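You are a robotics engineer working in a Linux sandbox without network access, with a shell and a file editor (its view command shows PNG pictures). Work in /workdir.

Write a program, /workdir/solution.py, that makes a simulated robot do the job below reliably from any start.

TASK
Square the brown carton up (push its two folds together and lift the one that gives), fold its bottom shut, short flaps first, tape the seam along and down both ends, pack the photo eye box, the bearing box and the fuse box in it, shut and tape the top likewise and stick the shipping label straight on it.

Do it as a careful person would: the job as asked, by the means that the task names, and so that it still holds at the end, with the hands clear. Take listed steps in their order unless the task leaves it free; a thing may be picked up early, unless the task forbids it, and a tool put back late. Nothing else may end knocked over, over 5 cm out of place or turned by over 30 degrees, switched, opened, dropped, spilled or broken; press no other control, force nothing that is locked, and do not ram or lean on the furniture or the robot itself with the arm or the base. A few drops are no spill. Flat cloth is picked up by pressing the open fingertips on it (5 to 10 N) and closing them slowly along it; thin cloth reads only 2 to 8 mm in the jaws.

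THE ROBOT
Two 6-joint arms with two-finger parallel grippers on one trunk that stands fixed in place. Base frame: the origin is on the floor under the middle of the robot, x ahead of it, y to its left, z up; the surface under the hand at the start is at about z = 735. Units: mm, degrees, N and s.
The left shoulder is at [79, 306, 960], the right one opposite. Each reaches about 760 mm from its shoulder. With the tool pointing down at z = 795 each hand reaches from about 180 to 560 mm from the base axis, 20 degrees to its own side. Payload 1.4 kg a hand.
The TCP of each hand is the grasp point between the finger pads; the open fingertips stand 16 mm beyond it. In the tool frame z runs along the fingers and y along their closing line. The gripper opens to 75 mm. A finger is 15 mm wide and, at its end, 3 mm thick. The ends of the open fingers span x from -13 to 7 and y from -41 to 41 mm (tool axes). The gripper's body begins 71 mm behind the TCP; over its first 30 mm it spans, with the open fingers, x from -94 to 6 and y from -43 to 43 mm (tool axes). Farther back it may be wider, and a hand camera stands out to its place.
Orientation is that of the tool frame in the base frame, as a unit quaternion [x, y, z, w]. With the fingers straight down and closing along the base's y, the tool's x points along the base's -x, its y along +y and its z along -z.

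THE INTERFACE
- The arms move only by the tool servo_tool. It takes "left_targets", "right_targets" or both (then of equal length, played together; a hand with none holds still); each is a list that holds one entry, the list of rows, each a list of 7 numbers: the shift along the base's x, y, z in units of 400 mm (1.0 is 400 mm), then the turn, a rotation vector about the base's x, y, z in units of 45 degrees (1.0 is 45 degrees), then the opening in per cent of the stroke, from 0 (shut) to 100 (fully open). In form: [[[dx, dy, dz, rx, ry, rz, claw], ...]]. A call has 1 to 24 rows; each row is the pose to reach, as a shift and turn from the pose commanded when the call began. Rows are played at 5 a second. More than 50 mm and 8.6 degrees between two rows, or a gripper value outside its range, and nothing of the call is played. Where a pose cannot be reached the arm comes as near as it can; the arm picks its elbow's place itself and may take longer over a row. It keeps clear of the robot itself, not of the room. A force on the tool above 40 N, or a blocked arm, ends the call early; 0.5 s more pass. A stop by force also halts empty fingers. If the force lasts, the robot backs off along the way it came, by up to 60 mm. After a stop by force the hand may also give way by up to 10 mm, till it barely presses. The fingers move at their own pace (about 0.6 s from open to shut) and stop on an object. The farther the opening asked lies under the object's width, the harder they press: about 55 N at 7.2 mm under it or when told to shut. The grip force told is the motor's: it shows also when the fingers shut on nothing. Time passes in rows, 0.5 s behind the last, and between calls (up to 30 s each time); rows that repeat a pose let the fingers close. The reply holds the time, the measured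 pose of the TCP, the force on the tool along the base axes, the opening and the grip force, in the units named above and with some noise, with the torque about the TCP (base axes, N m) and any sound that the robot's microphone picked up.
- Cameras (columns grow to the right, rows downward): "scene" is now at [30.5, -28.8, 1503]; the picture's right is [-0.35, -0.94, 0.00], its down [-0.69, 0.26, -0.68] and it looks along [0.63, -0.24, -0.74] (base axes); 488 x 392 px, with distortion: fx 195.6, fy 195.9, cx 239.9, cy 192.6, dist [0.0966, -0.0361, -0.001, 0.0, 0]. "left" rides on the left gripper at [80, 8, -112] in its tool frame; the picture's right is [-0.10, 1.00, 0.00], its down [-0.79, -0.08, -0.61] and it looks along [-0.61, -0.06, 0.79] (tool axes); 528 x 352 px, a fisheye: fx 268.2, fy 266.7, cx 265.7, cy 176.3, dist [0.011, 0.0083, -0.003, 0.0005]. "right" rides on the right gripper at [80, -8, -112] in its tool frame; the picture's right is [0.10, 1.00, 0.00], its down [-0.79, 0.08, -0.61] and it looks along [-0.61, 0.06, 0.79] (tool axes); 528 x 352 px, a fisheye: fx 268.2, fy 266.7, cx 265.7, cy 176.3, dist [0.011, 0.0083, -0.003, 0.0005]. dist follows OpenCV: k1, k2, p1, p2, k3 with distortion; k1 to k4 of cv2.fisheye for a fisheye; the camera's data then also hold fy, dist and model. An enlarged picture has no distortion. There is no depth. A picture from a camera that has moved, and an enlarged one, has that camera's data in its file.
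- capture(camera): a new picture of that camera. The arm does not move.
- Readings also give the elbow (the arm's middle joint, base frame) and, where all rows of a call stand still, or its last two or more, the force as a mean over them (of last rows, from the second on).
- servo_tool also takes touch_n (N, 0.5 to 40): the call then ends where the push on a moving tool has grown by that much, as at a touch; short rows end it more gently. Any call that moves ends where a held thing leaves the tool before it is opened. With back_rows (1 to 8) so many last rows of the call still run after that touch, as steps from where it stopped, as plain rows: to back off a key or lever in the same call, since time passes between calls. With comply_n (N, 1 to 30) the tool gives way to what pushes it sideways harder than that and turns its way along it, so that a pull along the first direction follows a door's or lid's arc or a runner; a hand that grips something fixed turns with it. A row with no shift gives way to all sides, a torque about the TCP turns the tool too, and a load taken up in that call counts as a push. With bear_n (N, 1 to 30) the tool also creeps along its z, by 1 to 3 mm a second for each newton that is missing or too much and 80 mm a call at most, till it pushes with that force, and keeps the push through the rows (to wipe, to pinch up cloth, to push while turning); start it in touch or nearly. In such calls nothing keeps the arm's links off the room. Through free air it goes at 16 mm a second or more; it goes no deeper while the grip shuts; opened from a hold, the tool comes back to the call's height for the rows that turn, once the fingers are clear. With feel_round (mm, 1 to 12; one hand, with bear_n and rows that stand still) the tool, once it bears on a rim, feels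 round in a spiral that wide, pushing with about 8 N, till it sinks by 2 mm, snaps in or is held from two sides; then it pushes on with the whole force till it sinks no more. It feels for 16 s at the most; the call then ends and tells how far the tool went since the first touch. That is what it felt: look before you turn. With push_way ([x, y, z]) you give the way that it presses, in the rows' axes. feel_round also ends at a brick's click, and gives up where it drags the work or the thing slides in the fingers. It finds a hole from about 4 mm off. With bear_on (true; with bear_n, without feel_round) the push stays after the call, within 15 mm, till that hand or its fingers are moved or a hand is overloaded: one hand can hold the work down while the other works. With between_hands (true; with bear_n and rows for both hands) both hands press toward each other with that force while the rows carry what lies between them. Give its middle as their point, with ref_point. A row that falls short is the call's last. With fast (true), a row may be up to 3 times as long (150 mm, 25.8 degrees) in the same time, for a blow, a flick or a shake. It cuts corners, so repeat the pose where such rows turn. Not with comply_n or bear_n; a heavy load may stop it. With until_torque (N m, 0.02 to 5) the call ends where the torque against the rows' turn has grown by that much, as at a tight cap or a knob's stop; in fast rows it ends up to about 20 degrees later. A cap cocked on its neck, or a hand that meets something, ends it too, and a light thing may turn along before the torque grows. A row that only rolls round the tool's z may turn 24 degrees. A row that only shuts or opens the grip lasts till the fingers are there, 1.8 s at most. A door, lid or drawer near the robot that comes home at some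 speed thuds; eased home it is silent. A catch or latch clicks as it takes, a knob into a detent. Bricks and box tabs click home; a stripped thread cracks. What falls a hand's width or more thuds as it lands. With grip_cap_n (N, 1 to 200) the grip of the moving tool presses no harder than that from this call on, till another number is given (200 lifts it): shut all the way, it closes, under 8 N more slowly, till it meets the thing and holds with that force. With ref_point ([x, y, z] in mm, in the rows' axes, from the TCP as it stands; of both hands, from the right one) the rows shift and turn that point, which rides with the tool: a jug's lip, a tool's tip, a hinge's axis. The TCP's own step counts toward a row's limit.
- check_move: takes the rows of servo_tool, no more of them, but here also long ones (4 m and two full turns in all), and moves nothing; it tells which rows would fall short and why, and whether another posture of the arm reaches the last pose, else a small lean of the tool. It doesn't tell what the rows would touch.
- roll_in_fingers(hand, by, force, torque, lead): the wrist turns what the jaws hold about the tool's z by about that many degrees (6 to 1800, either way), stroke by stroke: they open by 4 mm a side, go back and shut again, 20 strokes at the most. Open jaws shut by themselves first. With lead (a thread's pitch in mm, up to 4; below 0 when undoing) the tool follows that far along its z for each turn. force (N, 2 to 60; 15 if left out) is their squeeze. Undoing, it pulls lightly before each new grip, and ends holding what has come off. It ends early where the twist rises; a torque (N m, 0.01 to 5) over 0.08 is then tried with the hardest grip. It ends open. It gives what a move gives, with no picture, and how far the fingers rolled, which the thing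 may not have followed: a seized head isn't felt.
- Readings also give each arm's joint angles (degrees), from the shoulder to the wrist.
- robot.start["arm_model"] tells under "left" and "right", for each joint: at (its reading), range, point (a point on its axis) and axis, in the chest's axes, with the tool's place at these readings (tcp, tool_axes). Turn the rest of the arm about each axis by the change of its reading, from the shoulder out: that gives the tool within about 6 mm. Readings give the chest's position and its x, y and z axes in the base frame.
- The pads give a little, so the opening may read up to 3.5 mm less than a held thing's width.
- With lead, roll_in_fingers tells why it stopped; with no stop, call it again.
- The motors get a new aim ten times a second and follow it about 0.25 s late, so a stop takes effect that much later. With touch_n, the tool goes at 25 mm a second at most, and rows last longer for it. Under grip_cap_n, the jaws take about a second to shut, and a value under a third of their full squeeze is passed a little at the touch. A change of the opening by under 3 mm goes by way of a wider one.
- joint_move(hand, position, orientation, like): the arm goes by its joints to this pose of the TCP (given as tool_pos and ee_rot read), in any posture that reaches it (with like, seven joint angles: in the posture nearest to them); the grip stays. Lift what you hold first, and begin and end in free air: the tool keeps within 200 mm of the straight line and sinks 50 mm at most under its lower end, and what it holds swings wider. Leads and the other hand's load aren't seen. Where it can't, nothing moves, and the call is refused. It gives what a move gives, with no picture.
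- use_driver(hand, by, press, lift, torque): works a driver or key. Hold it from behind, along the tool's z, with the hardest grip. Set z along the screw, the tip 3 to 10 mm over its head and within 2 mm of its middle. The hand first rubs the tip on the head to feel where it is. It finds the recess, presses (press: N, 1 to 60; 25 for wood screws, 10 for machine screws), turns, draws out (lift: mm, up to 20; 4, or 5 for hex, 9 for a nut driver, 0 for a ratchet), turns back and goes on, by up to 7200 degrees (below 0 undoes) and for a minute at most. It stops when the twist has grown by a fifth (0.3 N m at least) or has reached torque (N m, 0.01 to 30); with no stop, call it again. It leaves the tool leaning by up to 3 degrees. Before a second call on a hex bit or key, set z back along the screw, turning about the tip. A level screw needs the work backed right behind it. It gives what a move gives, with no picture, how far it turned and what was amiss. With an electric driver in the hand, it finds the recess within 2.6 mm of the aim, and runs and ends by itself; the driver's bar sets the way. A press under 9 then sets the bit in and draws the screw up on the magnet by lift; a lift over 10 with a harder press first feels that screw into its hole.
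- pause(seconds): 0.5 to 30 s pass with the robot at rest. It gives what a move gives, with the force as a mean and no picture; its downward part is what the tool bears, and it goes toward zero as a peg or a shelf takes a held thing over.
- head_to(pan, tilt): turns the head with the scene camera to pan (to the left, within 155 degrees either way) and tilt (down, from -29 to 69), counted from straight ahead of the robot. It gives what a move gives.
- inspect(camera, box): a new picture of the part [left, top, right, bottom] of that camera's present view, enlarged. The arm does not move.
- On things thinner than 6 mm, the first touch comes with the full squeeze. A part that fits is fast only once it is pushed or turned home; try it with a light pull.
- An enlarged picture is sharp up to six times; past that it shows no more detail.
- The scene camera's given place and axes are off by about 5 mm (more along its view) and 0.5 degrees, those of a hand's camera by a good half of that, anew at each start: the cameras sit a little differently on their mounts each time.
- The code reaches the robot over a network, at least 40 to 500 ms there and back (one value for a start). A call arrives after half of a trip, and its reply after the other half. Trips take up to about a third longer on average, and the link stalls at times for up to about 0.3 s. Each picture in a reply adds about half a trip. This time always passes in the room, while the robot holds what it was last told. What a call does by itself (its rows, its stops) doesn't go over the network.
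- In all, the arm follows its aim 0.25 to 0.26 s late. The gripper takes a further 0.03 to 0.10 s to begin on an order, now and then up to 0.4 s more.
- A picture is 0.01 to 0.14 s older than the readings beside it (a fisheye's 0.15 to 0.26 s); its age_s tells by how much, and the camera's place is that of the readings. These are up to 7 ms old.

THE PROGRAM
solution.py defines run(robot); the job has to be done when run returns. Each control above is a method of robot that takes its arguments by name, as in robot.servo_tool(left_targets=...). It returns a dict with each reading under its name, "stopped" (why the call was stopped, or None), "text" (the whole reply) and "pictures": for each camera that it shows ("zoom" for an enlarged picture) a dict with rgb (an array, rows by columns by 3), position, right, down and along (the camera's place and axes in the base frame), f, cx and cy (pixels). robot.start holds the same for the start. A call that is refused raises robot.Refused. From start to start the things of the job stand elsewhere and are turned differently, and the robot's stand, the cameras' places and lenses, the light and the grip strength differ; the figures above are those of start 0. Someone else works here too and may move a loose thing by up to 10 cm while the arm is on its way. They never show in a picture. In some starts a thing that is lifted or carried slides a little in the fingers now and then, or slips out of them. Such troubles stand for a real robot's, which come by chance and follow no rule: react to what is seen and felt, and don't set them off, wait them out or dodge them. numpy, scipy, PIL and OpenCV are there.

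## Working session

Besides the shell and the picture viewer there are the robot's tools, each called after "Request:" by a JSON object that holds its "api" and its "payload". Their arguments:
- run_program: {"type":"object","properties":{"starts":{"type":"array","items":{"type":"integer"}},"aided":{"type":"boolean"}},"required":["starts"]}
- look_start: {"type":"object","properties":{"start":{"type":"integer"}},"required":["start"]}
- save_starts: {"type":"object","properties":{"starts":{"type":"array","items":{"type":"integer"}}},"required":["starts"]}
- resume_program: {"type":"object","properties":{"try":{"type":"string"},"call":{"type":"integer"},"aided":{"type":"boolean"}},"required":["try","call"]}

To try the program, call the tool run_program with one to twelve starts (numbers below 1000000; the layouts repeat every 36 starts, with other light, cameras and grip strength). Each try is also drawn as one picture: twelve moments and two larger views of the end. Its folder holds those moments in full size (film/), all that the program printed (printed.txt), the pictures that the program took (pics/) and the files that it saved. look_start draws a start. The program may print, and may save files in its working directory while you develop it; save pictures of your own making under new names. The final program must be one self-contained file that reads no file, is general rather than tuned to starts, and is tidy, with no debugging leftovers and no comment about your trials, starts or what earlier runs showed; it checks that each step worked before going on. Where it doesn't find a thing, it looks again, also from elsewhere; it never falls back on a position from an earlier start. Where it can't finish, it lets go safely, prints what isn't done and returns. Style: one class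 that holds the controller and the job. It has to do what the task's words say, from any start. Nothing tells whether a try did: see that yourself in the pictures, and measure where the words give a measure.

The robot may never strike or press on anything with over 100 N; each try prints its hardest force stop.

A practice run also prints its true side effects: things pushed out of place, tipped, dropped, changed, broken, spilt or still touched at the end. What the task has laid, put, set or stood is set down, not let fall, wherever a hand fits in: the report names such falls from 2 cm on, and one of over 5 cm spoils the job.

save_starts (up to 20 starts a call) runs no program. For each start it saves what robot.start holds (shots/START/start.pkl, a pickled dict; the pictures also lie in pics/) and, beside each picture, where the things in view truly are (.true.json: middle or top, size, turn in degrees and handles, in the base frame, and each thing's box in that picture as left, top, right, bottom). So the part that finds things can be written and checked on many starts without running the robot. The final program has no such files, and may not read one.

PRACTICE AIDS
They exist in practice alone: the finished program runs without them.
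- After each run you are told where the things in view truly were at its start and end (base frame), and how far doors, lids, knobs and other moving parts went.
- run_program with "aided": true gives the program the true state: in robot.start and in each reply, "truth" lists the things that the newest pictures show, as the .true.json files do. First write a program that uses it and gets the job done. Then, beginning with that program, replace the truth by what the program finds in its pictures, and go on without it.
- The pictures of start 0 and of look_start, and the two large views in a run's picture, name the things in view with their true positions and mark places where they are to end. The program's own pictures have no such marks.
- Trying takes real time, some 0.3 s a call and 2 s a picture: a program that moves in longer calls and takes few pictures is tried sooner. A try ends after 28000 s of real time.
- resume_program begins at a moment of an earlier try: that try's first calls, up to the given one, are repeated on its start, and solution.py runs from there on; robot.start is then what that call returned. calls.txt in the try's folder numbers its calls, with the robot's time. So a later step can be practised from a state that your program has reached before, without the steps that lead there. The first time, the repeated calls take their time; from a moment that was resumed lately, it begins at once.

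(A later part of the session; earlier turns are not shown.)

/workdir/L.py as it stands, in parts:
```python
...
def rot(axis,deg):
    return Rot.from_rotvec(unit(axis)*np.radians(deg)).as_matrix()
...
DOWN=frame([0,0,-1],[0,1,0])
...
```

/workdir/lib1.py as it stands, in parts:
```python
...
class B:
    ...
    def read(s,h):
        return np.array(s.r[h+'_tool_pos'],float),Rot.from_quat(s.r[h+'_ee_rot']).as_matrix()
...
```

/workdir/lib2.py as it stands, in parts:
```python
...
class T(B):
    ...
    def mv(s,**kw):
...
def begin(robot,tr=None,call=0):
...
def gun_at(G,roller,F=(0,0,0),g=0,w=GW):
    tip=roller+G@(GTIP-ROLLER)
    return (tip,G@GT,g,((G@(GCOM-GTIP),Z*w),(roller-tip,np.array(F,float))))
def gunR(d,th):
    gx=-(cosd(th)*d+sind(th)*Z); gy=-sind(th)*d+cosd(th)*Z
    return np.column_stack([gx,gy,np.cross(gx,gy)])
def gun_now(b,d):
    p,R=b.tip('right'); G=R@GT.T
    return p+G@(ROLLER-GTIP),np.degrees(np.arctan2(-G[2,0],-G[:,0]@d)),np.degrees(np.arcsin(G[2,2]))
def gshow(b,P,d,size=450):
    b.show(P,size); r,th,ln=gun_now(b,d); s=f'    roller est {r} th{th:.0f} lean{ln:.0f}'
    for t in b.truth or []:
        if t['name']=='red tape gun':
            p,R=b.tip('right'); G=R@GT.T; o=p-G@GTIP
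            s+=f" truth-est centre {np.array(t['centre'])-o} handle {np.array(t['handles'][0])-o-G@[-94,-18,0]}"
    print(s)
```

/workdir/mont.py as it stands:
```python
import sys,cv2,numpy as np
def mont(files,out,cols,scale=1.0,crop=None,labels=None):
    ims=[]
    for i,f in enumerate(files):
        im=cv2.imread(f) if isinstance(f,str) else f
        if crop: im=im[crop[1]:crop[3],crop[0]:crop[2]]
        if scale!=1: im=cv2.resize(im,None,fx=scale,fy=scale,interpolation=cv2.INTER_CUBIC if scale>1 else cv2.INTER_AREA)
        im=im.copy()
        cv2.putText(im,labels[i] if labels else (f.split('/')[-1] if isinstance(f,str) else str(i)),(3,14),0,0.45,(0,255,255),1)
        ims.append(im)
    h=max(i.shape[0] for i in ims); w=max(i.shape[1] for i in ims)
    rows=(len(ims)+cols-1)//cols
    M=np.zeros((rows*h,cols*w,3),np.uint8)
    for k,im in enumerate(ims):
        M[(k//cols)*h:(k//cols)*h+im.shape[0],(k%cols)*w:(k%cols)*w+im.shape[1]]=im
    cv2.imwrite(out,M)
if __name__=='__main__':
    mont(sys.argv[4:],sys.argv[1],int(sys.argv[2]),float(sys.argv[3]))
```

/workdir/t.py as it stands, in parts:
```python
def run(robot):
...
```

View /workdir/v/m.png

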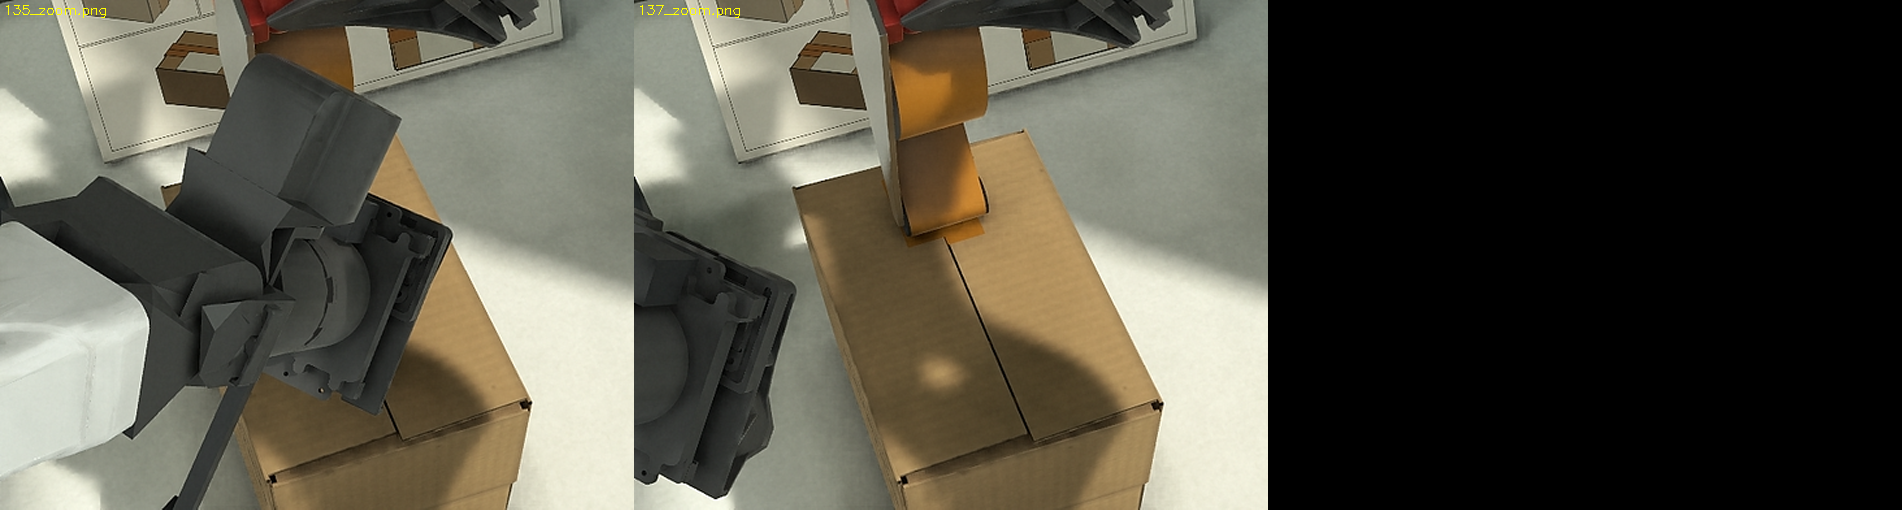

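```bash
cd /workdir; cat kin.py lib1.py lib2.py t.py mk.sh last.sh
```

```text
import numpy as np, time, pickle
from scipy.spatial.transform import Rotation as Rot
np.set_printoptions(precision=1,suppress=True,linewidth=200)
def unit(v):
    v=np.array(v,float); return v/np.linalg.norm(v)
def frame(z,y):
    z=unit(z); y=np.array(y,float); y=unit(y-z*(y@z))
    return np.column_stack([np.cross(y,z),y,z])
def rot(axis,deg):
    return Rot.from_rotvec(unit(axis)*np.radians(deg)).as_matrix()
X,Y,Z=np.eye(3)
DOWN=frame([0,0,-1],[0,1,0])
FWD=frame([1,0,0],[0,1,0])
SIDE={'left':1,'right':-1}
# q = (yaw to the left, shoulder, elbow, wrist pitch, wrist yaw to the left, roll about tool z)
def from_read(h,a):
    s=SIDE[h]
    return np.array([-s*a[0],a[1],a[3],a[4],s*(a[5]-90),-s*a[6]])
def limits(h):
    lo=np.array([-148,-88,2,-88,-88,-118.]);hi=np.array([173,118,175,88,88,118.])
    if h=='left': lo[0],hi[0]=-173,148
    return lo,hi
def chain(h,q):
    R=rot(Z,q[0]); p=np.array([60,300*SIDE[h],960.]); P=[p];A=[Z]
    p=p+R@[20,0,0]; P.append(p);A.append(R@Y); R=R@rot(Y,q[1])
    p=p+R@[0,0,264]; P.append(p);A.append(R@Y); R=R@rot(Y,q[2]-90)
    p=p+R@[245,0,60]; P.append(p);A.append(R@Y); R=R@rot(Y,q[3])
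    p=p+R@[74,0,0]; P.append(p);A.append(R@Z); R=R@rot(Z,q[4])
    P.append(p);A.append(R@X); R=R@rot(X,q[5])
    p=p+R@[166.3,0,-44]
    return p,R@FWD,np.array(P),np.array(A)
def fk(h,q): return chain(h,q)[:2]
def ik(h,p,R):
    W=np.array(p)-44*R[:,0]-166.3*R[:,2]-[60,300*SIDE[h],960.]
    yaw=np.degrees(np.arctan2(W[1],W[0])); Ry=rot(Z,-yaw)
    W=Ry@W; T=Ry@R; z=T[:,2]
    best=None
    for sg in (1,):
        pitch=np.degrees(np.arctan2(-z[2]*sg,z[0]*sg))
        if pitch<-120: pitch+=360
        wy=np.degrees(np.arcsin(np.clip(z[1],-1,1)))
        M=(rot(Y,pitch)@rot(Z,wy)).T@T@FWD.T
        roll=np.degrees(np.arctan2(M[2,1],M[1,1]))
        c=np.array([W[0]-20-74*np.cos(np.radians(pitch)),W[2]+74*np.sin(np.radians(pitch))])
        d=np.linalg.norm(c); a,b=264,np.hypot(245,60)
        ce=(a*a+b*b-d*d)/(2*a*b); cs=(a*a+d*d-b*b)/(2*a*d)
        inner=np.degrees(np.arccos(np.clip(ce,-1,1)))
        sh=np.degrees(np.arctan2(c[0],c[1])-np.arccos(np.clip(cs,-1,1)))
        el=180-inner+np.degrees(np.arctan2(60,245))
        q=np.array([yaw,sh,el,pitch-sh-el+90,wy,roll])
        lo,hi=limits(h)
        m=min(np.min(q-lo),np.min(hi-q),(a+b-d)/2)
    return q,m
import cv2
def project(cam,P):
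    d=np.atleast_2d(P)-np.array(cam['position'])
    x,y,z=d@np.array(cam['right']),d@np.array(cam['down']),d@np.array(cam['along'])
    m=cam.get('model'); k=cam.get('dist')
    if m=='fisheye':
        r=np.hypot(x,y)+1e-9; t=np.arctan2(r,z); td=t*(1+k[0]*t**2+k[1]*t**4+k[2]*t**6+k[3]*t**8)
        u,v=x/r*td,y/r*td
    else:
        u,v=x/z,y/z
        if m=='radial':
            r2=u*u+v*v; g=1+k[0]*r2+k[1]*r2**2+k[4]*r2**3
            u,v=u*g+2*k[2]*u*v+k[3]*(r2+2*u*u),v*g+k[2]*(r2+2*v*v)+2*k[3]*u*v
    return np.column_stack([cam['cx']+cam['f']*u,cam['cy']+cam.get('fy',cam['f'])*v])
def rv(R): return np.degrees(Rot.from_matrix(R).as_rotvec())
def mat(v): return Rot.from_rotvec(np.radians(v)).as_matrix()
class B:
    def __init__(s,robot,state=None):
        s.robot=robot; s.r=robot.start
        if 'left_tool_pos' not in s.r: s.r=robot.pause(seconds=0.5)
        s.cmd={h:s.read(h) for h in SIDE}
        s.grip={h:100. if s.r[h+'_gripper_width']>70 else 0. for h in s.cmd}
        s.cam={}
        s.quiet=False
    def read(s,h):
        return np.array(s.r[h+'_tool_pos'],float),Rot.from_quat(s.r[h+'_ee_rot']).as_matrix()
    def path(s,step=30,ang=7,hold=0,**kw):
        way={h:kw.pop(h) for h in SIDE if h in kw}
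        way={h:(w if isinstance(w,list) else [w]) for h,w in way.items()}
        n=max(len(w) for w in way.values())
        rows={h:[] for h in way}; cur={h:s.cmd[h] for h in way}
        for i in range(n):
            nx={h:w[min(i,len(w)-1)] for h,w in way.items()}
            nx={h:(cur[h][0] if t[0] is None else np.array(t[0],float),cur[h][1] if len(t)<2 or t[1] is None else t[1],t[2] if len(t)>2 else None) for h,t in nx.items()}
            k=int(max([1]+[np.ceil(np.linalg.norm(nx[h][0]-cur[h][0])/step-1e-6) for h in way]+[np.ceil(np.linalg.norm(rv(nx[h][1]@cur[h][1].T))/ang-1e-6) for h in way]))
            for h in way:
                if nx[h][2] is not None: s.grip[h]=nx[h][2]
                v=rv(nx[h][1]@cur[h][1].T)
                for j in range(1,k+1): rows[h].append((cur[h][0]+(nx[h][0]-cur[h][0])*j/k,mat(v*j/k)@cur[h][1],s.grip[h]))
                cur[h]=nx[h][:2]
        for h in way:
            rows[h]+=[rows[h][-1]]*hold
            m=[ik(h,p,R)[1] for p,R,g in rows[h]]
            if min(m)<1: 
                j=int(np.argmin(m)); print('UNREACHABLE',h,j,rows[h][j][0],ik(h,*rows[h][j][:2])[0]); raise RuntimeError('reach')
        N=len(rows[h])
        a=0
        while a<N:
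            arg={h+'_targets':[[[float(x) for x in list((p-s.cmd[h][0])/400)+list(rv(R@s.cmd[h][1].T)/45)+[g]] for p,R,g in rows[h][a:a+24]]] for h in way}
            s.r=s.robot.servo_tool(**arg,**kw)
            for h in way: s.cmd[h]=rows[h][a:a+24][-1][:2]
            odd=[k+': '+str(v) for k,v in s.r.items() if not k.startswith(('left_','right_','chest','head','time','truth','pictures','text','stopped','left joints','right joints'))]
            if odd: print(odd)
            if s.r['stopped']:
                print('STOP',s.r['stopped'])
                for h in way: s.cmd[h]=s.read(h)
                if 'left the tool' not in s.r['stopped']: break
                a+=max(1,int(s.r['stopped'].split('row ')[1].split()[0].strip(':,'))-1)
            else: a+=24
        if not s.quiet:
          for h in way:
            a,b=s.read(h)
            print(f"{s.r['time_s']:.0f}s",h[0],a,'err',a-s.cmd[h][0],rv(b@s.cmd[h][1].T),'F',s.r[h+'_ft_force'],'w',s.r[h+'_gripper_width'])
        return s.r
    def go(s,h,p,R=None,g=None,**kw): return s.path(**{h:(p,R,g)},**kw)
    def rel(s,h,d,R=None,g=None,**kw): return s.go(h,s.cmd[h][0]+d,None if R is None else R@s.cmd[h][1],g,**kw)
    def cap(s,c):
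        r=s.robot.capture(camera=c); s.cam[c]=r['pictures'][c]; s.truth=r.get('truth'); return s.cam[c]
    def head(s,P):
        d=np.array(P)-[0,0,1503]
        s.r=s.robot.head_to(pan=float(np.degrees(np.arctan2(d[1],d[0]))),tilt=float(min(69,np.degrees(np.arctan2(-d[2],np.hypot(*d[:2])-30)))))
        s.cap('scene')
    def zoom(s,P,size=500,c='scene'):
        if c!='scene' or c not in s.cam: s.cap(c)
        cam=s.cam[c]; u,v=project(cam,P)[0]; H,W=cam['rgb'].shape[:2]
        w=size/2*cam['f']/np.linalg.norm(np.array(P)-cam['position']); h=w*H/W
        u=np.clip(u,w,W-w);v=np.clip(v,h,H-h)
        r=s.robot.inspect(camera=c,box=[int(u-w),int(v-h),int(u+w),int(v+h)]); s.truth=r.get('truth')
        return r['pictures']['zoom']
def grav(h,q):
    p,R,P,A=chain(h,q)
    com=[((P[1]+P[2])/2,1.4,1),((P[2]+P[3])/2,1.0,2),(P[4],.45,3),(P[4]+R[:,2]*25,.35,4),(p+R@[-44,0,-95],.65,5)]
    t=np.zeros(6)
    for c,m,j in com:
        for i in range(j+1): t[i]+=A[i]@np.cross((c-P[i])/1000,[0,0,-9.81*m])
    return t*[0,.05,.05,.5,.4,0]
CAL={'left':(np.array([.26,.16,.05,2.17,-.03,1.17]),np.array([12.17,-.59,1.67])),'right':(np.array([.23,-.73,-.14,6.24,-1.46,-1.38]),np.array([24.72,4.87,-6.34]))}
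TIP=np.array([0,0,16.])
def to_true(h,p,R):
    q=ik(h,p,R)[0]; p,R=fk(h,q+CAL[h][0]+grav(h,q)); return p+CAL[h][1],R
KP=np.array([80,80,80,10,10,10.])
def to_cmd(h,p,R,F=None):
    q=ik(h,p-CAL[h][1],R)[0]; dq=0
    if F is not None:
        t,_,P,A=chain(h,q); tau=sum(np.cross(A,(t+R@TIP+o-P)/1000)@f for o,f in (F if isinstance(F,tuple) else ((0,F),))); dq=np.degrees(tau/KP)+tau*[0,.05,.05,.5,.4,0]
    return fk(h,q-CAL[h][0]-grav(h,q)+dq)
class T(B):
    """paths of the true fingertip"""
    want={}
    def tip(s,h,cmd=False):
        p,R=to_true(h,*(s.cmd[h] if cmd else s.read(h))); return p+R@TIP,R
    def mv(s,**kw):
        hs=[h for h in SIDE if h in kw]
        for h in hs:
            w=kw[h] if isinstance(kw[h],list) else [kw[h]]; o=[]; p,R=s.want.get(h) or s.tip(h,True)
            for t in w:
                p=p if t[0] is None else np.array(t[0],float); R=R if len(t)<2 or t[1] is None else t[1]
                if ik(h,p-R@TIP-CAL[h][1],R)[1]<-8: print('FAR',h,p,ik(h,p-R@TIP-CAL[h][1],R)); raise RuntimeError('reach')
                o.append((*to_cmd(h,p-R@TIP,R,t[3] if len(t)>3 else None),t[2] if len(t)>2 else None)); s.want[h]=(p,R)
            kw[h]=o
        q=s.quiet; s.quiet=True; r=s.path(**kw); s.quiet=q
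        if not q: print(f"{s.r['time_s']:.0f}s",*[f"{h[0]} {s.tip(h)[0].round(1)} e{(s.tip(h)[0]-s.want[h][0]).round()} F{np.round(s.r[h+'_ft_force'])} w{s.r[h+'_gripper_width']:.0f}" for h in hs])
        return r
    def show(s,P,size=550):
        s.zoom(P,size); o=[]
        for t in s.truth or []:
            n=t['name']
            if 'now' in t: o.append(''.join(w[0] for w in n.split()[2:]).replace('bw','Bw')+f"={t['now']:.0f}")
            elif n in('brown carton','red tape gun'): o.append(f"{n[:3]}{t['centre']} y{t['yaw']:.0f} t{t['tilt']}")
        print('   ',' '.join(sorted(o)))
    def save(s,name): pickle.dump((s.cmd,s.grip),open(name+'.pkl','wb')); print('SAVED',name,s.r['time_s'])
    def load(s,f): s.cmd,s.grip=pickle.load(open('/workdir/runs/'+f+'.pkl','rb'))
class Counting:
    def __init__(s,robot,n): s.robot=robot; s.n=n; s.start=robot.start; s.Refused=robot.Refused; s.hook=None
    def __getattr__(s,k):
        f=getattr(s.robot,k)
        def g(**a):
            if s.hook: s.hook()
            s.n+=1; return f(**a)
        return g
def begin(robot,tr=None,call=0):
    c=Counting(robot,call); b=T(c); log={}
    if tr:
        log=pickle.load(open(f'/workdir/runs/{tr}/states.pkl','rb')); b.cmd,b.grip,b.want=pickle.loads(log[call])
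    def hook():
        log[c.n]=pickle.dumps((b.cmd,b.grip,b.want)); pickle.dump(log,open('states.pkl','wb'))
    c.hook=hook; b.end=hook
    b.mark=lambda name='':print('== call',c.n,name)
    return b
def cosd(a): return np.cos(np.radians(a))
def sind(a): return np.sin(np.radians(a))
def squeeze(h,C,yaw,w,lam,f,g=65,gam=35,lift=0):
    gam,cam,l0={'left':(32,-1,35),'right':(35,1,28)}[h]; lam=lam+l0
    Rz=rot(Z,yaw); n=-SIDE[h]*Rz@Y; l=Rz@X*cosd(lam)-Z*sind(lam)
    z=n*cosd(gam)+l*sind(gam); x=cam*(n*sind(gam)-l*cosd(gam))
    return (np.array(C)-n*w,frame(z,np.cross(z,x)),g,n*f+Z*lift)
def both(b,ways,**kw): return b.mv(left=[w('left') for w in ways],right=[w('right') for w in ways],**kw)
def jv(b,hold=1,**kw):
    """joint-space transit to true tip poses"""
    w={}
    for h,t in kw.items():
        t=t if isinstance(t,list) else [t]; q0=ik(h,*b.cmd[h])[0]; w[h]=[]
        for p,R,*g in t:
            p=np.array(p,float); q1=ik(h,*to_cmd(h,p-R@TIP,R,g[1] if len(g)>1 else None))[0]
            w[h].append((q0,q1,g[0] if g else None)); q0=q1; b.want[h]=(p,R)
    rows={h:[] for h in w}
    for i in range(max(map(len,w.values()))):
        seg={h:w[h][i] if i<len(w[h]) else (w[h][-1][1],w[h][-1][1],None) for h in w}
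        n=1
        while True:
            P={h:[fk(h,a+(c-a)*j/n) for j in range(n+1)] for h,(a,c,g) in seg.items()}
            if all(np.linalg.norm(u[0]-v[0])<40 and np.linalg.norm(rv(u[1]@v[1].T))<8.2 for p in P.values() for u,v in zip(p,p[1:])): break
            n+=1+n//8
        for h in w: rows[h]+=[(p,R,seg[h][2]) for p,R in P[h][1:]]
    q=b.quiet; b.quiet=True; b.path(step=45,ang=8.4,hold=hold,**rows); b.quiet=q
def crease(C,yaw,al,slack=0,back=0):
    def w(h):
        Rz=rot(Z,yaw); n=-SIDE[h]*Rz@Y; u=Z*cosd(al)+n*sind(al); v=n*cosd(al)-Z*sind(al)
        t=np.interp(al,[0,90,140],[28,22,16]); r=np.interp(al,[0,60,110,155],[56,52,52,50])
        P=C-n*110+u*r-v*(4.9+back)-Rz@X*35
        inward=(P-C)@n+110
        gap=np.interp(al,[0,110,140,150],[75,75,(inward+3.4-1.5+8)/cosd(t),(inward+3.4-1.5)/cosd(t)])+slack; gap=min(gap,75)
        R=Rz@rot(X,-SIDE[h]*t)@rot(Y,-8)@DOWN
        f=np.interp(al,[0,60,140,150],[0,3.5,4,0])*(back==0)
        return (P+SIDE[h]*R[:,1]*(gap/2+1.5),R,gap/.75,v*f)
    return w

ROLLER=np.array([141.5,-50.5,0]); GRASP=np.array([-45,-18,-2.]); GT=rot(Y,-35)@DOWN; GTIP=GRASP+GT@TIP; GCOM=np.array([10,-3,-3.]); GW=5.
def gun_at(G,roller,F=(0,0,0),g=0,w=GW):
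    tip=roller+G@(GTIP-ROLLER)
    return (tip,G@GT,g,((G@(GCOM-GTIP),Z*w),(roller-tip,np.array(F,float))))
def gunR(d,th):
    gx=-(cosd(th)*d+sind(th)*Z); gy=-sind(th)*d+cosd(th)*Z
    return np.column_stack([gx,gy,np.cross(gx,gy)])
def gun_now(b,d):
    p,R=b.tip('right'); G=R@GT.T
    return p+G@(ROLLER-GTIP),np.degrees(np.arctan2(-G[2,0],-G[:,0]@d)),np.degrees(np.arcsin(G[2,2]))
def gshow(b,P,d,size=450):
    b.show(P,size); r,th,ln=gun_now(b,d); s=f'    roller est {r} th{th:.0f} lean{ln:.0f}'
    for t in b.truth or []:
        if t['name']=='red tape gun':
            p,R=b.tip('right'); G=R@GT.T; o=p-G@GTIP
            s+=f" truth-est centre {np.array(t['centre'])-o} handle {np.array(t['handles'][0])-o-G@[-94,-18,0]}"
    print(s)
def run(robot):
    b=begin(robot,'025_start28',90)
    C=np.array([412.5,-123,912.]); d=-rot(Z,1.)@X
    def at(s,z,th,fs=0,fz=0): return gun_at(gunR(d,th),C+d*s+Z*(z+4),d*fs+Z*fz)
    def go(*w,hold=2,step=10):
        b.mv(right=[at(*a) for a in w],hold=hold,step=step); r,th,ln=gun_now(b,d)
        print(f'    s {(r-C)@d:.0f} z {r[2]-4-C[2]:.0f} lat {(r-C)@np.cross(Z,d):.0f} th {th:.0f} lean {ln:.0f}  M',b.r['right_moment'],'Fl',b.r['left_ft_force'],[v for k,v in b.r.items() if 'sound' in k or 'heard' in k])
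    go((-135,-48,72))
    go((-125.4,-48,72,3))
    go((-125.4,-30,72,3,1))
    go((-125.4,-10,72,3,1))
    go((-125.4,3,72,3,1))
    go((-122,12,70,3,-2),(-113,15.4,70,2,-6))
    go((-90,15.4,70,1,-10))
    go((-65,15.4,70,1,-10)); gshow(b,C+[30,0,0],d,400); b.mark()
    b.mv(left=[(C+[-50,10,30],None,55),(C+[-70,150,60],)],hold=1); gshow(b,C+[30,0,0],d,400); b.mark()
    b.end()
#!/bin/bash
cat kin.py lib1.py lib2.py t.py > solution.py; python dry.py ${1:-28} 2>&1 | grep -E "FAR|UNREACH|Error|^==|line" | tail -8
#!/bin/bash
# montage of the zooms of the newest run: last.sh cols scale [glob]
d=$(ls -d runs/* | sort -t/ -k2 -n | tail -1); python3 mont.py v/m.png ${1:-3} ${2:-1} $(ls $d/pics/${3:-*zoom}.png); echo $d
```

```bash
cd /workdir
python - <<'E'
s=open('t.py').read()
i=s.index('def run(robot)')
open('lib3.py','w').write(s[:i])
open('t.py','w').write('''def run(robot):
    b=begin(robot,'026_start28',102)
    C=np.array([412.5,-123,912.]); d=-rot(Z,1.)@X
    def at(s,z,th,fs=0,fz=0): return gun_at(gunR(d,th),C+d*s+Z*(z+4),d*fs+Z*fz)
    def go(*w,hold=2,step=10):
        b.mv(right=[at(*a) for a in w],hold=hold,step=step); r,th,ln=gun_now(b,d)
        print(f'    s {(r-C)@d:.0f} z {r[2]-4-C[2]:.0f} lat {(r-C)@np.cross(Z,d):.0f} th {th:.0f} lean {ln:.0f}  M',b.r['right_moment'],'Fl',b.r['left_ft_force'])
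    RL=rot(Z,-65)@rot(Y,-48)@DOWN
    P=np.array([412,-120+66,915.4])
    b.mv(left=[(P+[0,30,40],RL,0),(P+[0,0,8],RL,0),(P,RL,0,-Z*10)],hold=2,step=15)
    go((-20,15.4,65,1,-10),(40,15.4,55,1,-10),(90,15.4,47,1,-10),step=15)
    gshow(b,C+[0,0,0],d,400); b.mark()
    go((105,15.4,45,0,-6))
    go((117,14,45,-1,-4),(123,8,45,-3,-2))
    go((125.4,-3,45,-3,-1))
    go((125.4,-25,45,-3,-1))
    go((125.4,-50,45,-3,-1))
    gshow(b,C+[-100,0,0],d,400); b.mark()
    go((127,-52,55,-3,-2))
    go((130,-54,65,-3,-2))
    go((133,-56,75,-3,-2))
    gshow(b,C+[-100,0,0],d,400); b.mark()
    b.end()
''')
E
sed -i 's/lib2.py t.py/lib2.py lib3.py t.py/' mk.sh; cat dry.py; ./mk.sh
```

```text
"""Offline stand-in: plays rows kinematically so that reach errors show before a real try."""
import sys,pickle,runpy,numpy as np,json,glob
from scipy.spatial.transform import Rotation as Rot
class Fake:
    class Refused(Exception): pass
    def __init__(s,n,over=None):
        s.start=pickle.load(open(f'/workdir/shots/{n}/start.pkl','rb')); s.d=dict(s.start)
        T={}
        for f in glob.glob(f'/workdir/shots/{n}/pics/*.true.json'):
            for t in json.load(open(f))['things']: T[t['name']]=t
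        s.start['truth']=s.d['truth']=list(T.values())
        if over: s.start.update(over); s.d.update(over)
    def servo_tool(s,**k):
        for h in('left','right'):
            if h+'_targets' in k:
                r=np.array(k[h+'_targets'][0][-1])
                s.d[h+'_tool_pos']=list(np.array(s.d[h+'_tool_pos'])+r[:3]*400)
                s.d[h+'_ee_rot']=list((Rot.from_rotvec(np.radians(r[3:6]*45))*Rot.from_quat(s.d[h+'_ee_rot'])).as_quat())
                s.d[h+'_gripper_width']=r[6]*.75
        return {k:v for k,v in s.d.items() if k!='arm_model'}
    def pause(s,**k): return dict(s.d)
    head_to=capture=check_move=pause
    def inspect(s,camera,box): return dict(s.d,pictures={'zoom':s.start['pictures'][camera]})
if __name__=='__main__':
    import os; os.makedirs('/tmp/dry',exist_ok=True); os.chdir('/tmp/dry')
    runpy.run_path('/workdir/solution.py')['run'](Fake(int(sys.argv[1]),eval(sys.argv[2]) if len(sys.argv)>2 else None))
== call 106 
== call 112 
== call 116 
```

Request:
{"api": "resume_program", "payload": {"try": "026_start28", "call": 102, "aided": true}}

```text
start 28: the program ran to its end; ended at 190 s after 14 calls; force stops 0; side effects: spares carton front bottom is still touched; tape gun is still touched; picture: runs/027_start28/film.png
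truly, at the start (base frame, mm): brown carton middle [411.0, -125.0, 737.0], turned -90.0 degrees; photo eye box middle [493.0, 99.0, 754.0], turned -95.0 degrees; brown carton inside top [366.0, -125.0, 813.0], turned -90.0 degrees; bearing box middle [540.0, 239.0, 750.0], turned 59.0 degrees; fuse box middle [364.0, 247.0, 748.0], turned 115.0 degrees; shipping label middle [586.0, 125.0, 810.0], turned -90.0 degrees; brown carton left bottom flap middle [326.0, -90.0, 743.0], turned to 0.0 degrees (shut 90.0, open 0.0); brown carton front bottom flap middle [322.0, -125.0, 737.0], turned to 0.0 degrees (shut 90.0, open 0.0); brown carton left wall middle [411.0, -90.0, 743.0], turned to 2.0 degrees (shut 90.0, open 0.0); brown carton back bottom flap middle [322.0, -275.0, 746.0], turned to 0.0 degrees (shut 90.0, open 0.0); brown carton left top flap middle [496.0, -90.0, 743.0], turned to 0.0 degrees (shut 90.0, open 0.0); brown carton back wall middle [411.0, -275.0, 746.0], turned to 178.0 degrees (shut 90.0, open 0.0); brown carton front top flap middle [500.0, -125.0, 737.0], turned to 0.0 degrees (shut 90.0, open 0.0); brown carton back top flap middle [500.0, -275.0, 746.0], turned to 0.0 degrees (shut 90.0, open 0.0); label feeder middle [612.0, 125.0, 772.0], turned -90.0 degrees
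truly, at the end (base frame, mm): brown carton middle [414.0, -45.0, 861.0], turned -179.0 degrees; photo eye box middle [504.0, 191.0, 754.0], turned -104.0 degrees; brown carton inside top [416.0, -121.0, 906.0], turned -179.0 degrees; fuse box middle [364.0, 247.0, 748.0], turned 115.0 degrees; shipping label middle [586.0, 125.0, 810.0], turned -90.0 degrees; brown carton front bottom flap middle [415.0, -83.0, 912.0], turned to 90.3 degrees (shut 90.0, open 0.0); red tape gun middle [325.0, -114.0, 1069.0], turned 9.0 degrees; brown carton right bottom flap middle [339.0, -124.0, 907.0], turned to 92.4 degrees (shut 90.0, open 0.0); brown carton back bottom flap middle [410.0, -160.0, 912.0], turned to 90.3 degrees (shut 90.0, open 0.0); brown carton right wall middle [301.0, -123.0, 861.0], turned to 87.5 degrees (shut 90.0, open 0.0); brown carton front top flap middle [414.0, -44.0, 773.0], turned to -0.5 degrees (shut 90.0, open 0.0); brown carton back wall middle [410.0, -198.0, 861.0], turned to 92.5 degrees (shut 90.0, open 0.0); brown carton right top flap middle [301.0, -123.0, 776.0], turned to -0.0 degrees (shut 90.0, open 0.0); brown carton back top flap middle [410.0, -197.0, 773.0], turned to 1.7 degrees (shut 90.0, open 0.0); label feeder middle [612.0, 125.0, 772.0], turned -90.0 degrees
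truly, parts that move: brown carton left bottom flap turns from 90 (shut) to 0 (open) degrees: 0 at the start, 0 to 92.1 on the way, 92.1 at the end; brown carton front bottom flap turns from 90 (shut) to 0 (open) degrees: 0 at the start, 0 to 90.4 on the way, 90.3 at the end; brown carton left wall turns from 90 (shut) to 0 (open) degrees: 2 at the start, 2 to 87.5 on the way, 87.5 at the end; brown carton back bottom flap turns from 90 (shut) to 0 (open) degrees: 0 at the start, 0 to 90.4 on the way, 90.3 at the end; brown carton left top flap turns from 90 (shut) to 0 (open) degrees: 0 at the start, 0 to 0 on the way, 0 at the end; brown carton back wall turns from 90 (shut) to 0 (open) degrees: 178 at the start, 92.5 to 178 on the way, 92.5 at the end; brown carton front top flap turns from 90 (shut) to 0 (open) degrees: 0 at the start, -0.5 to 0.9 on the way, -0.5 at the end; brown carton back top flap turns from 90 (shut) to 0 (open) degrees: 0 at the start, 0 to 1.7 on the way, 1.7 at the end
172s l [406.9 -49.2 912.7] e[-5.  5. -3.] F[-2.  3. 12.] w0
['heard: rip, rip, rip']
176s r [ 221.7 -112.1 1076.7] e[-3. -1. -7.] F[ 1. -2.  6.] w22
    s 102 z 4 lat 1 th 50 lean 0  M [-0.12, -0.73, 0.0] Fl [-2.4, 1.3, 12.0]
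    Bw=92 bbf=90 bro[414.0, -44.0, 861.0] y-179 t90 fbf=90 ftf=-0 lbf=92 lw=88 rbf=92 red[260.0, -126.0, 1065.0] y1 t90 rtf=-0 rw=88
    roller est [ 310.4 -125.8  919.7] th50 lean0 truth-est centre [1.3 0.6 4.3] handle [1.3 0.8 2.5]
== call 106 
178s r [ 204.5 -112.7 1074.7] e[-0. -1. -5.] F[ 1. -1. -0.] w22
    s 111 z 7 lat 3 th 47 lean 0  M [-0.11, -0.2, -0.05] Fl [-1.1, 2.0, 12.4]
180s r [ 198.5 -114.5 1071.4] e[12. -3. -1.] F[ 1. -1. -4.] w22
    s 106 z 12 lat 11 th 42 lean 2  M [0.03, 0.25, -0.03] Fl [-1.5, 1.5, 12.3]
181s r [ 195.3 -113.8 1066.6] e[11. -2.  5.] F[ 0. -0. -3.] w22
    s 104 z 11 lat 8 th 41 lean 1  M [0.01, 0.28, -0.06] Fl [-0.6, 2.2, 11.7]
183s r [ 195.5 -112.3 1056.8] e[11. -0. 17.] F[-0. -0. -1.] w22
    s 94 z 9 lat 3 th 37 lean 1  M [0.01, 0.14, -0.05] Fl [-1.6, 2.1, 12.0]
['heard: rip']
184s r [ 196.1 -111.9 1045.1] e[12. -0. 31.] F[0. 0. 2.] w22
    s 83 z 7 lat -0 th 32 lean 0  M [0.01, -0.11, -0.09] Fl [-1.8, 1.6, 12.5]
    Bw=92 bbf=90 bro[414.0, -44.0, 861.0] y-179 t90 fbf=90 ftf=-0 lbf=92 rbf=92 red[236.0, -125.0, 1042.0] y1 t90 rtf=-0 rw=88
    roller est [ 329.1 -124.2  923. ] th32 lean0 truth-est centre [-0.3  1.1  0.8] handle [-0.3  1.1 -0.1]
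== call 112 
['heard: rip']
186s r [ 225.6 -109.5 1059.8] e[15.  2. 32.] F[-1.  1.  1.] w22
    s 70 z 6 lat -5 th 39 lean 0  M [0.01, -0.42, -0.03] Fl [-1.0, 1.5, 12.0]
188s r [ 255.  -107.5 1075.2] e[18.  3. 39.] F[-2.  2.  3.] w22
    s 58 z 8 lat -11 th 47 lean -1  M [-0.15, -0.49, -0.09] Fl [-1.8, 2.1, 12.0]
['heard: rip']
190s r [ 286.3 -105.2 1086.8] e[22.  5. 47.] F[-2.  1.  4.] w22
    s 46 z 8 lat -19 th 54 lean -3  M [-0.15, -0.5, -0.07] Fl [-0.3, 1.6, 11.3]
    Bw=92 bbf=90 bro[414.0, -45.0, 861.0] y-179 t90 btf=2 fbf=90 ftf=-0 lbf=92 rbf=92 red[325.0, -114.0, 1069.0] y9 t93 rtf=-0 rw=88
    roller est [ 365.8 -104.4  924.2] th54 lean-3 truth-est centre [1.7 1.9 1.1] handle [1.4 1.9 0.3]
== call 116
```

```bash
cd /workdir; ./last.sh 3 1; ls runs/027_start28 runs/027_start28/film
```

```text
runs/027_start28
runs/027_start28:
calls.txt
film
film.png
pics
printed.txt
solution.py
states.pkl

runs/027_start28/film:
00_152s.png
01_152s.png
02_161s.png
03_161s.png
04_172s.png
05_172s.png
06_176s.png
07_176s.png
08_186s.png
09_186s.png
10_190s.png
11_190s.png
```

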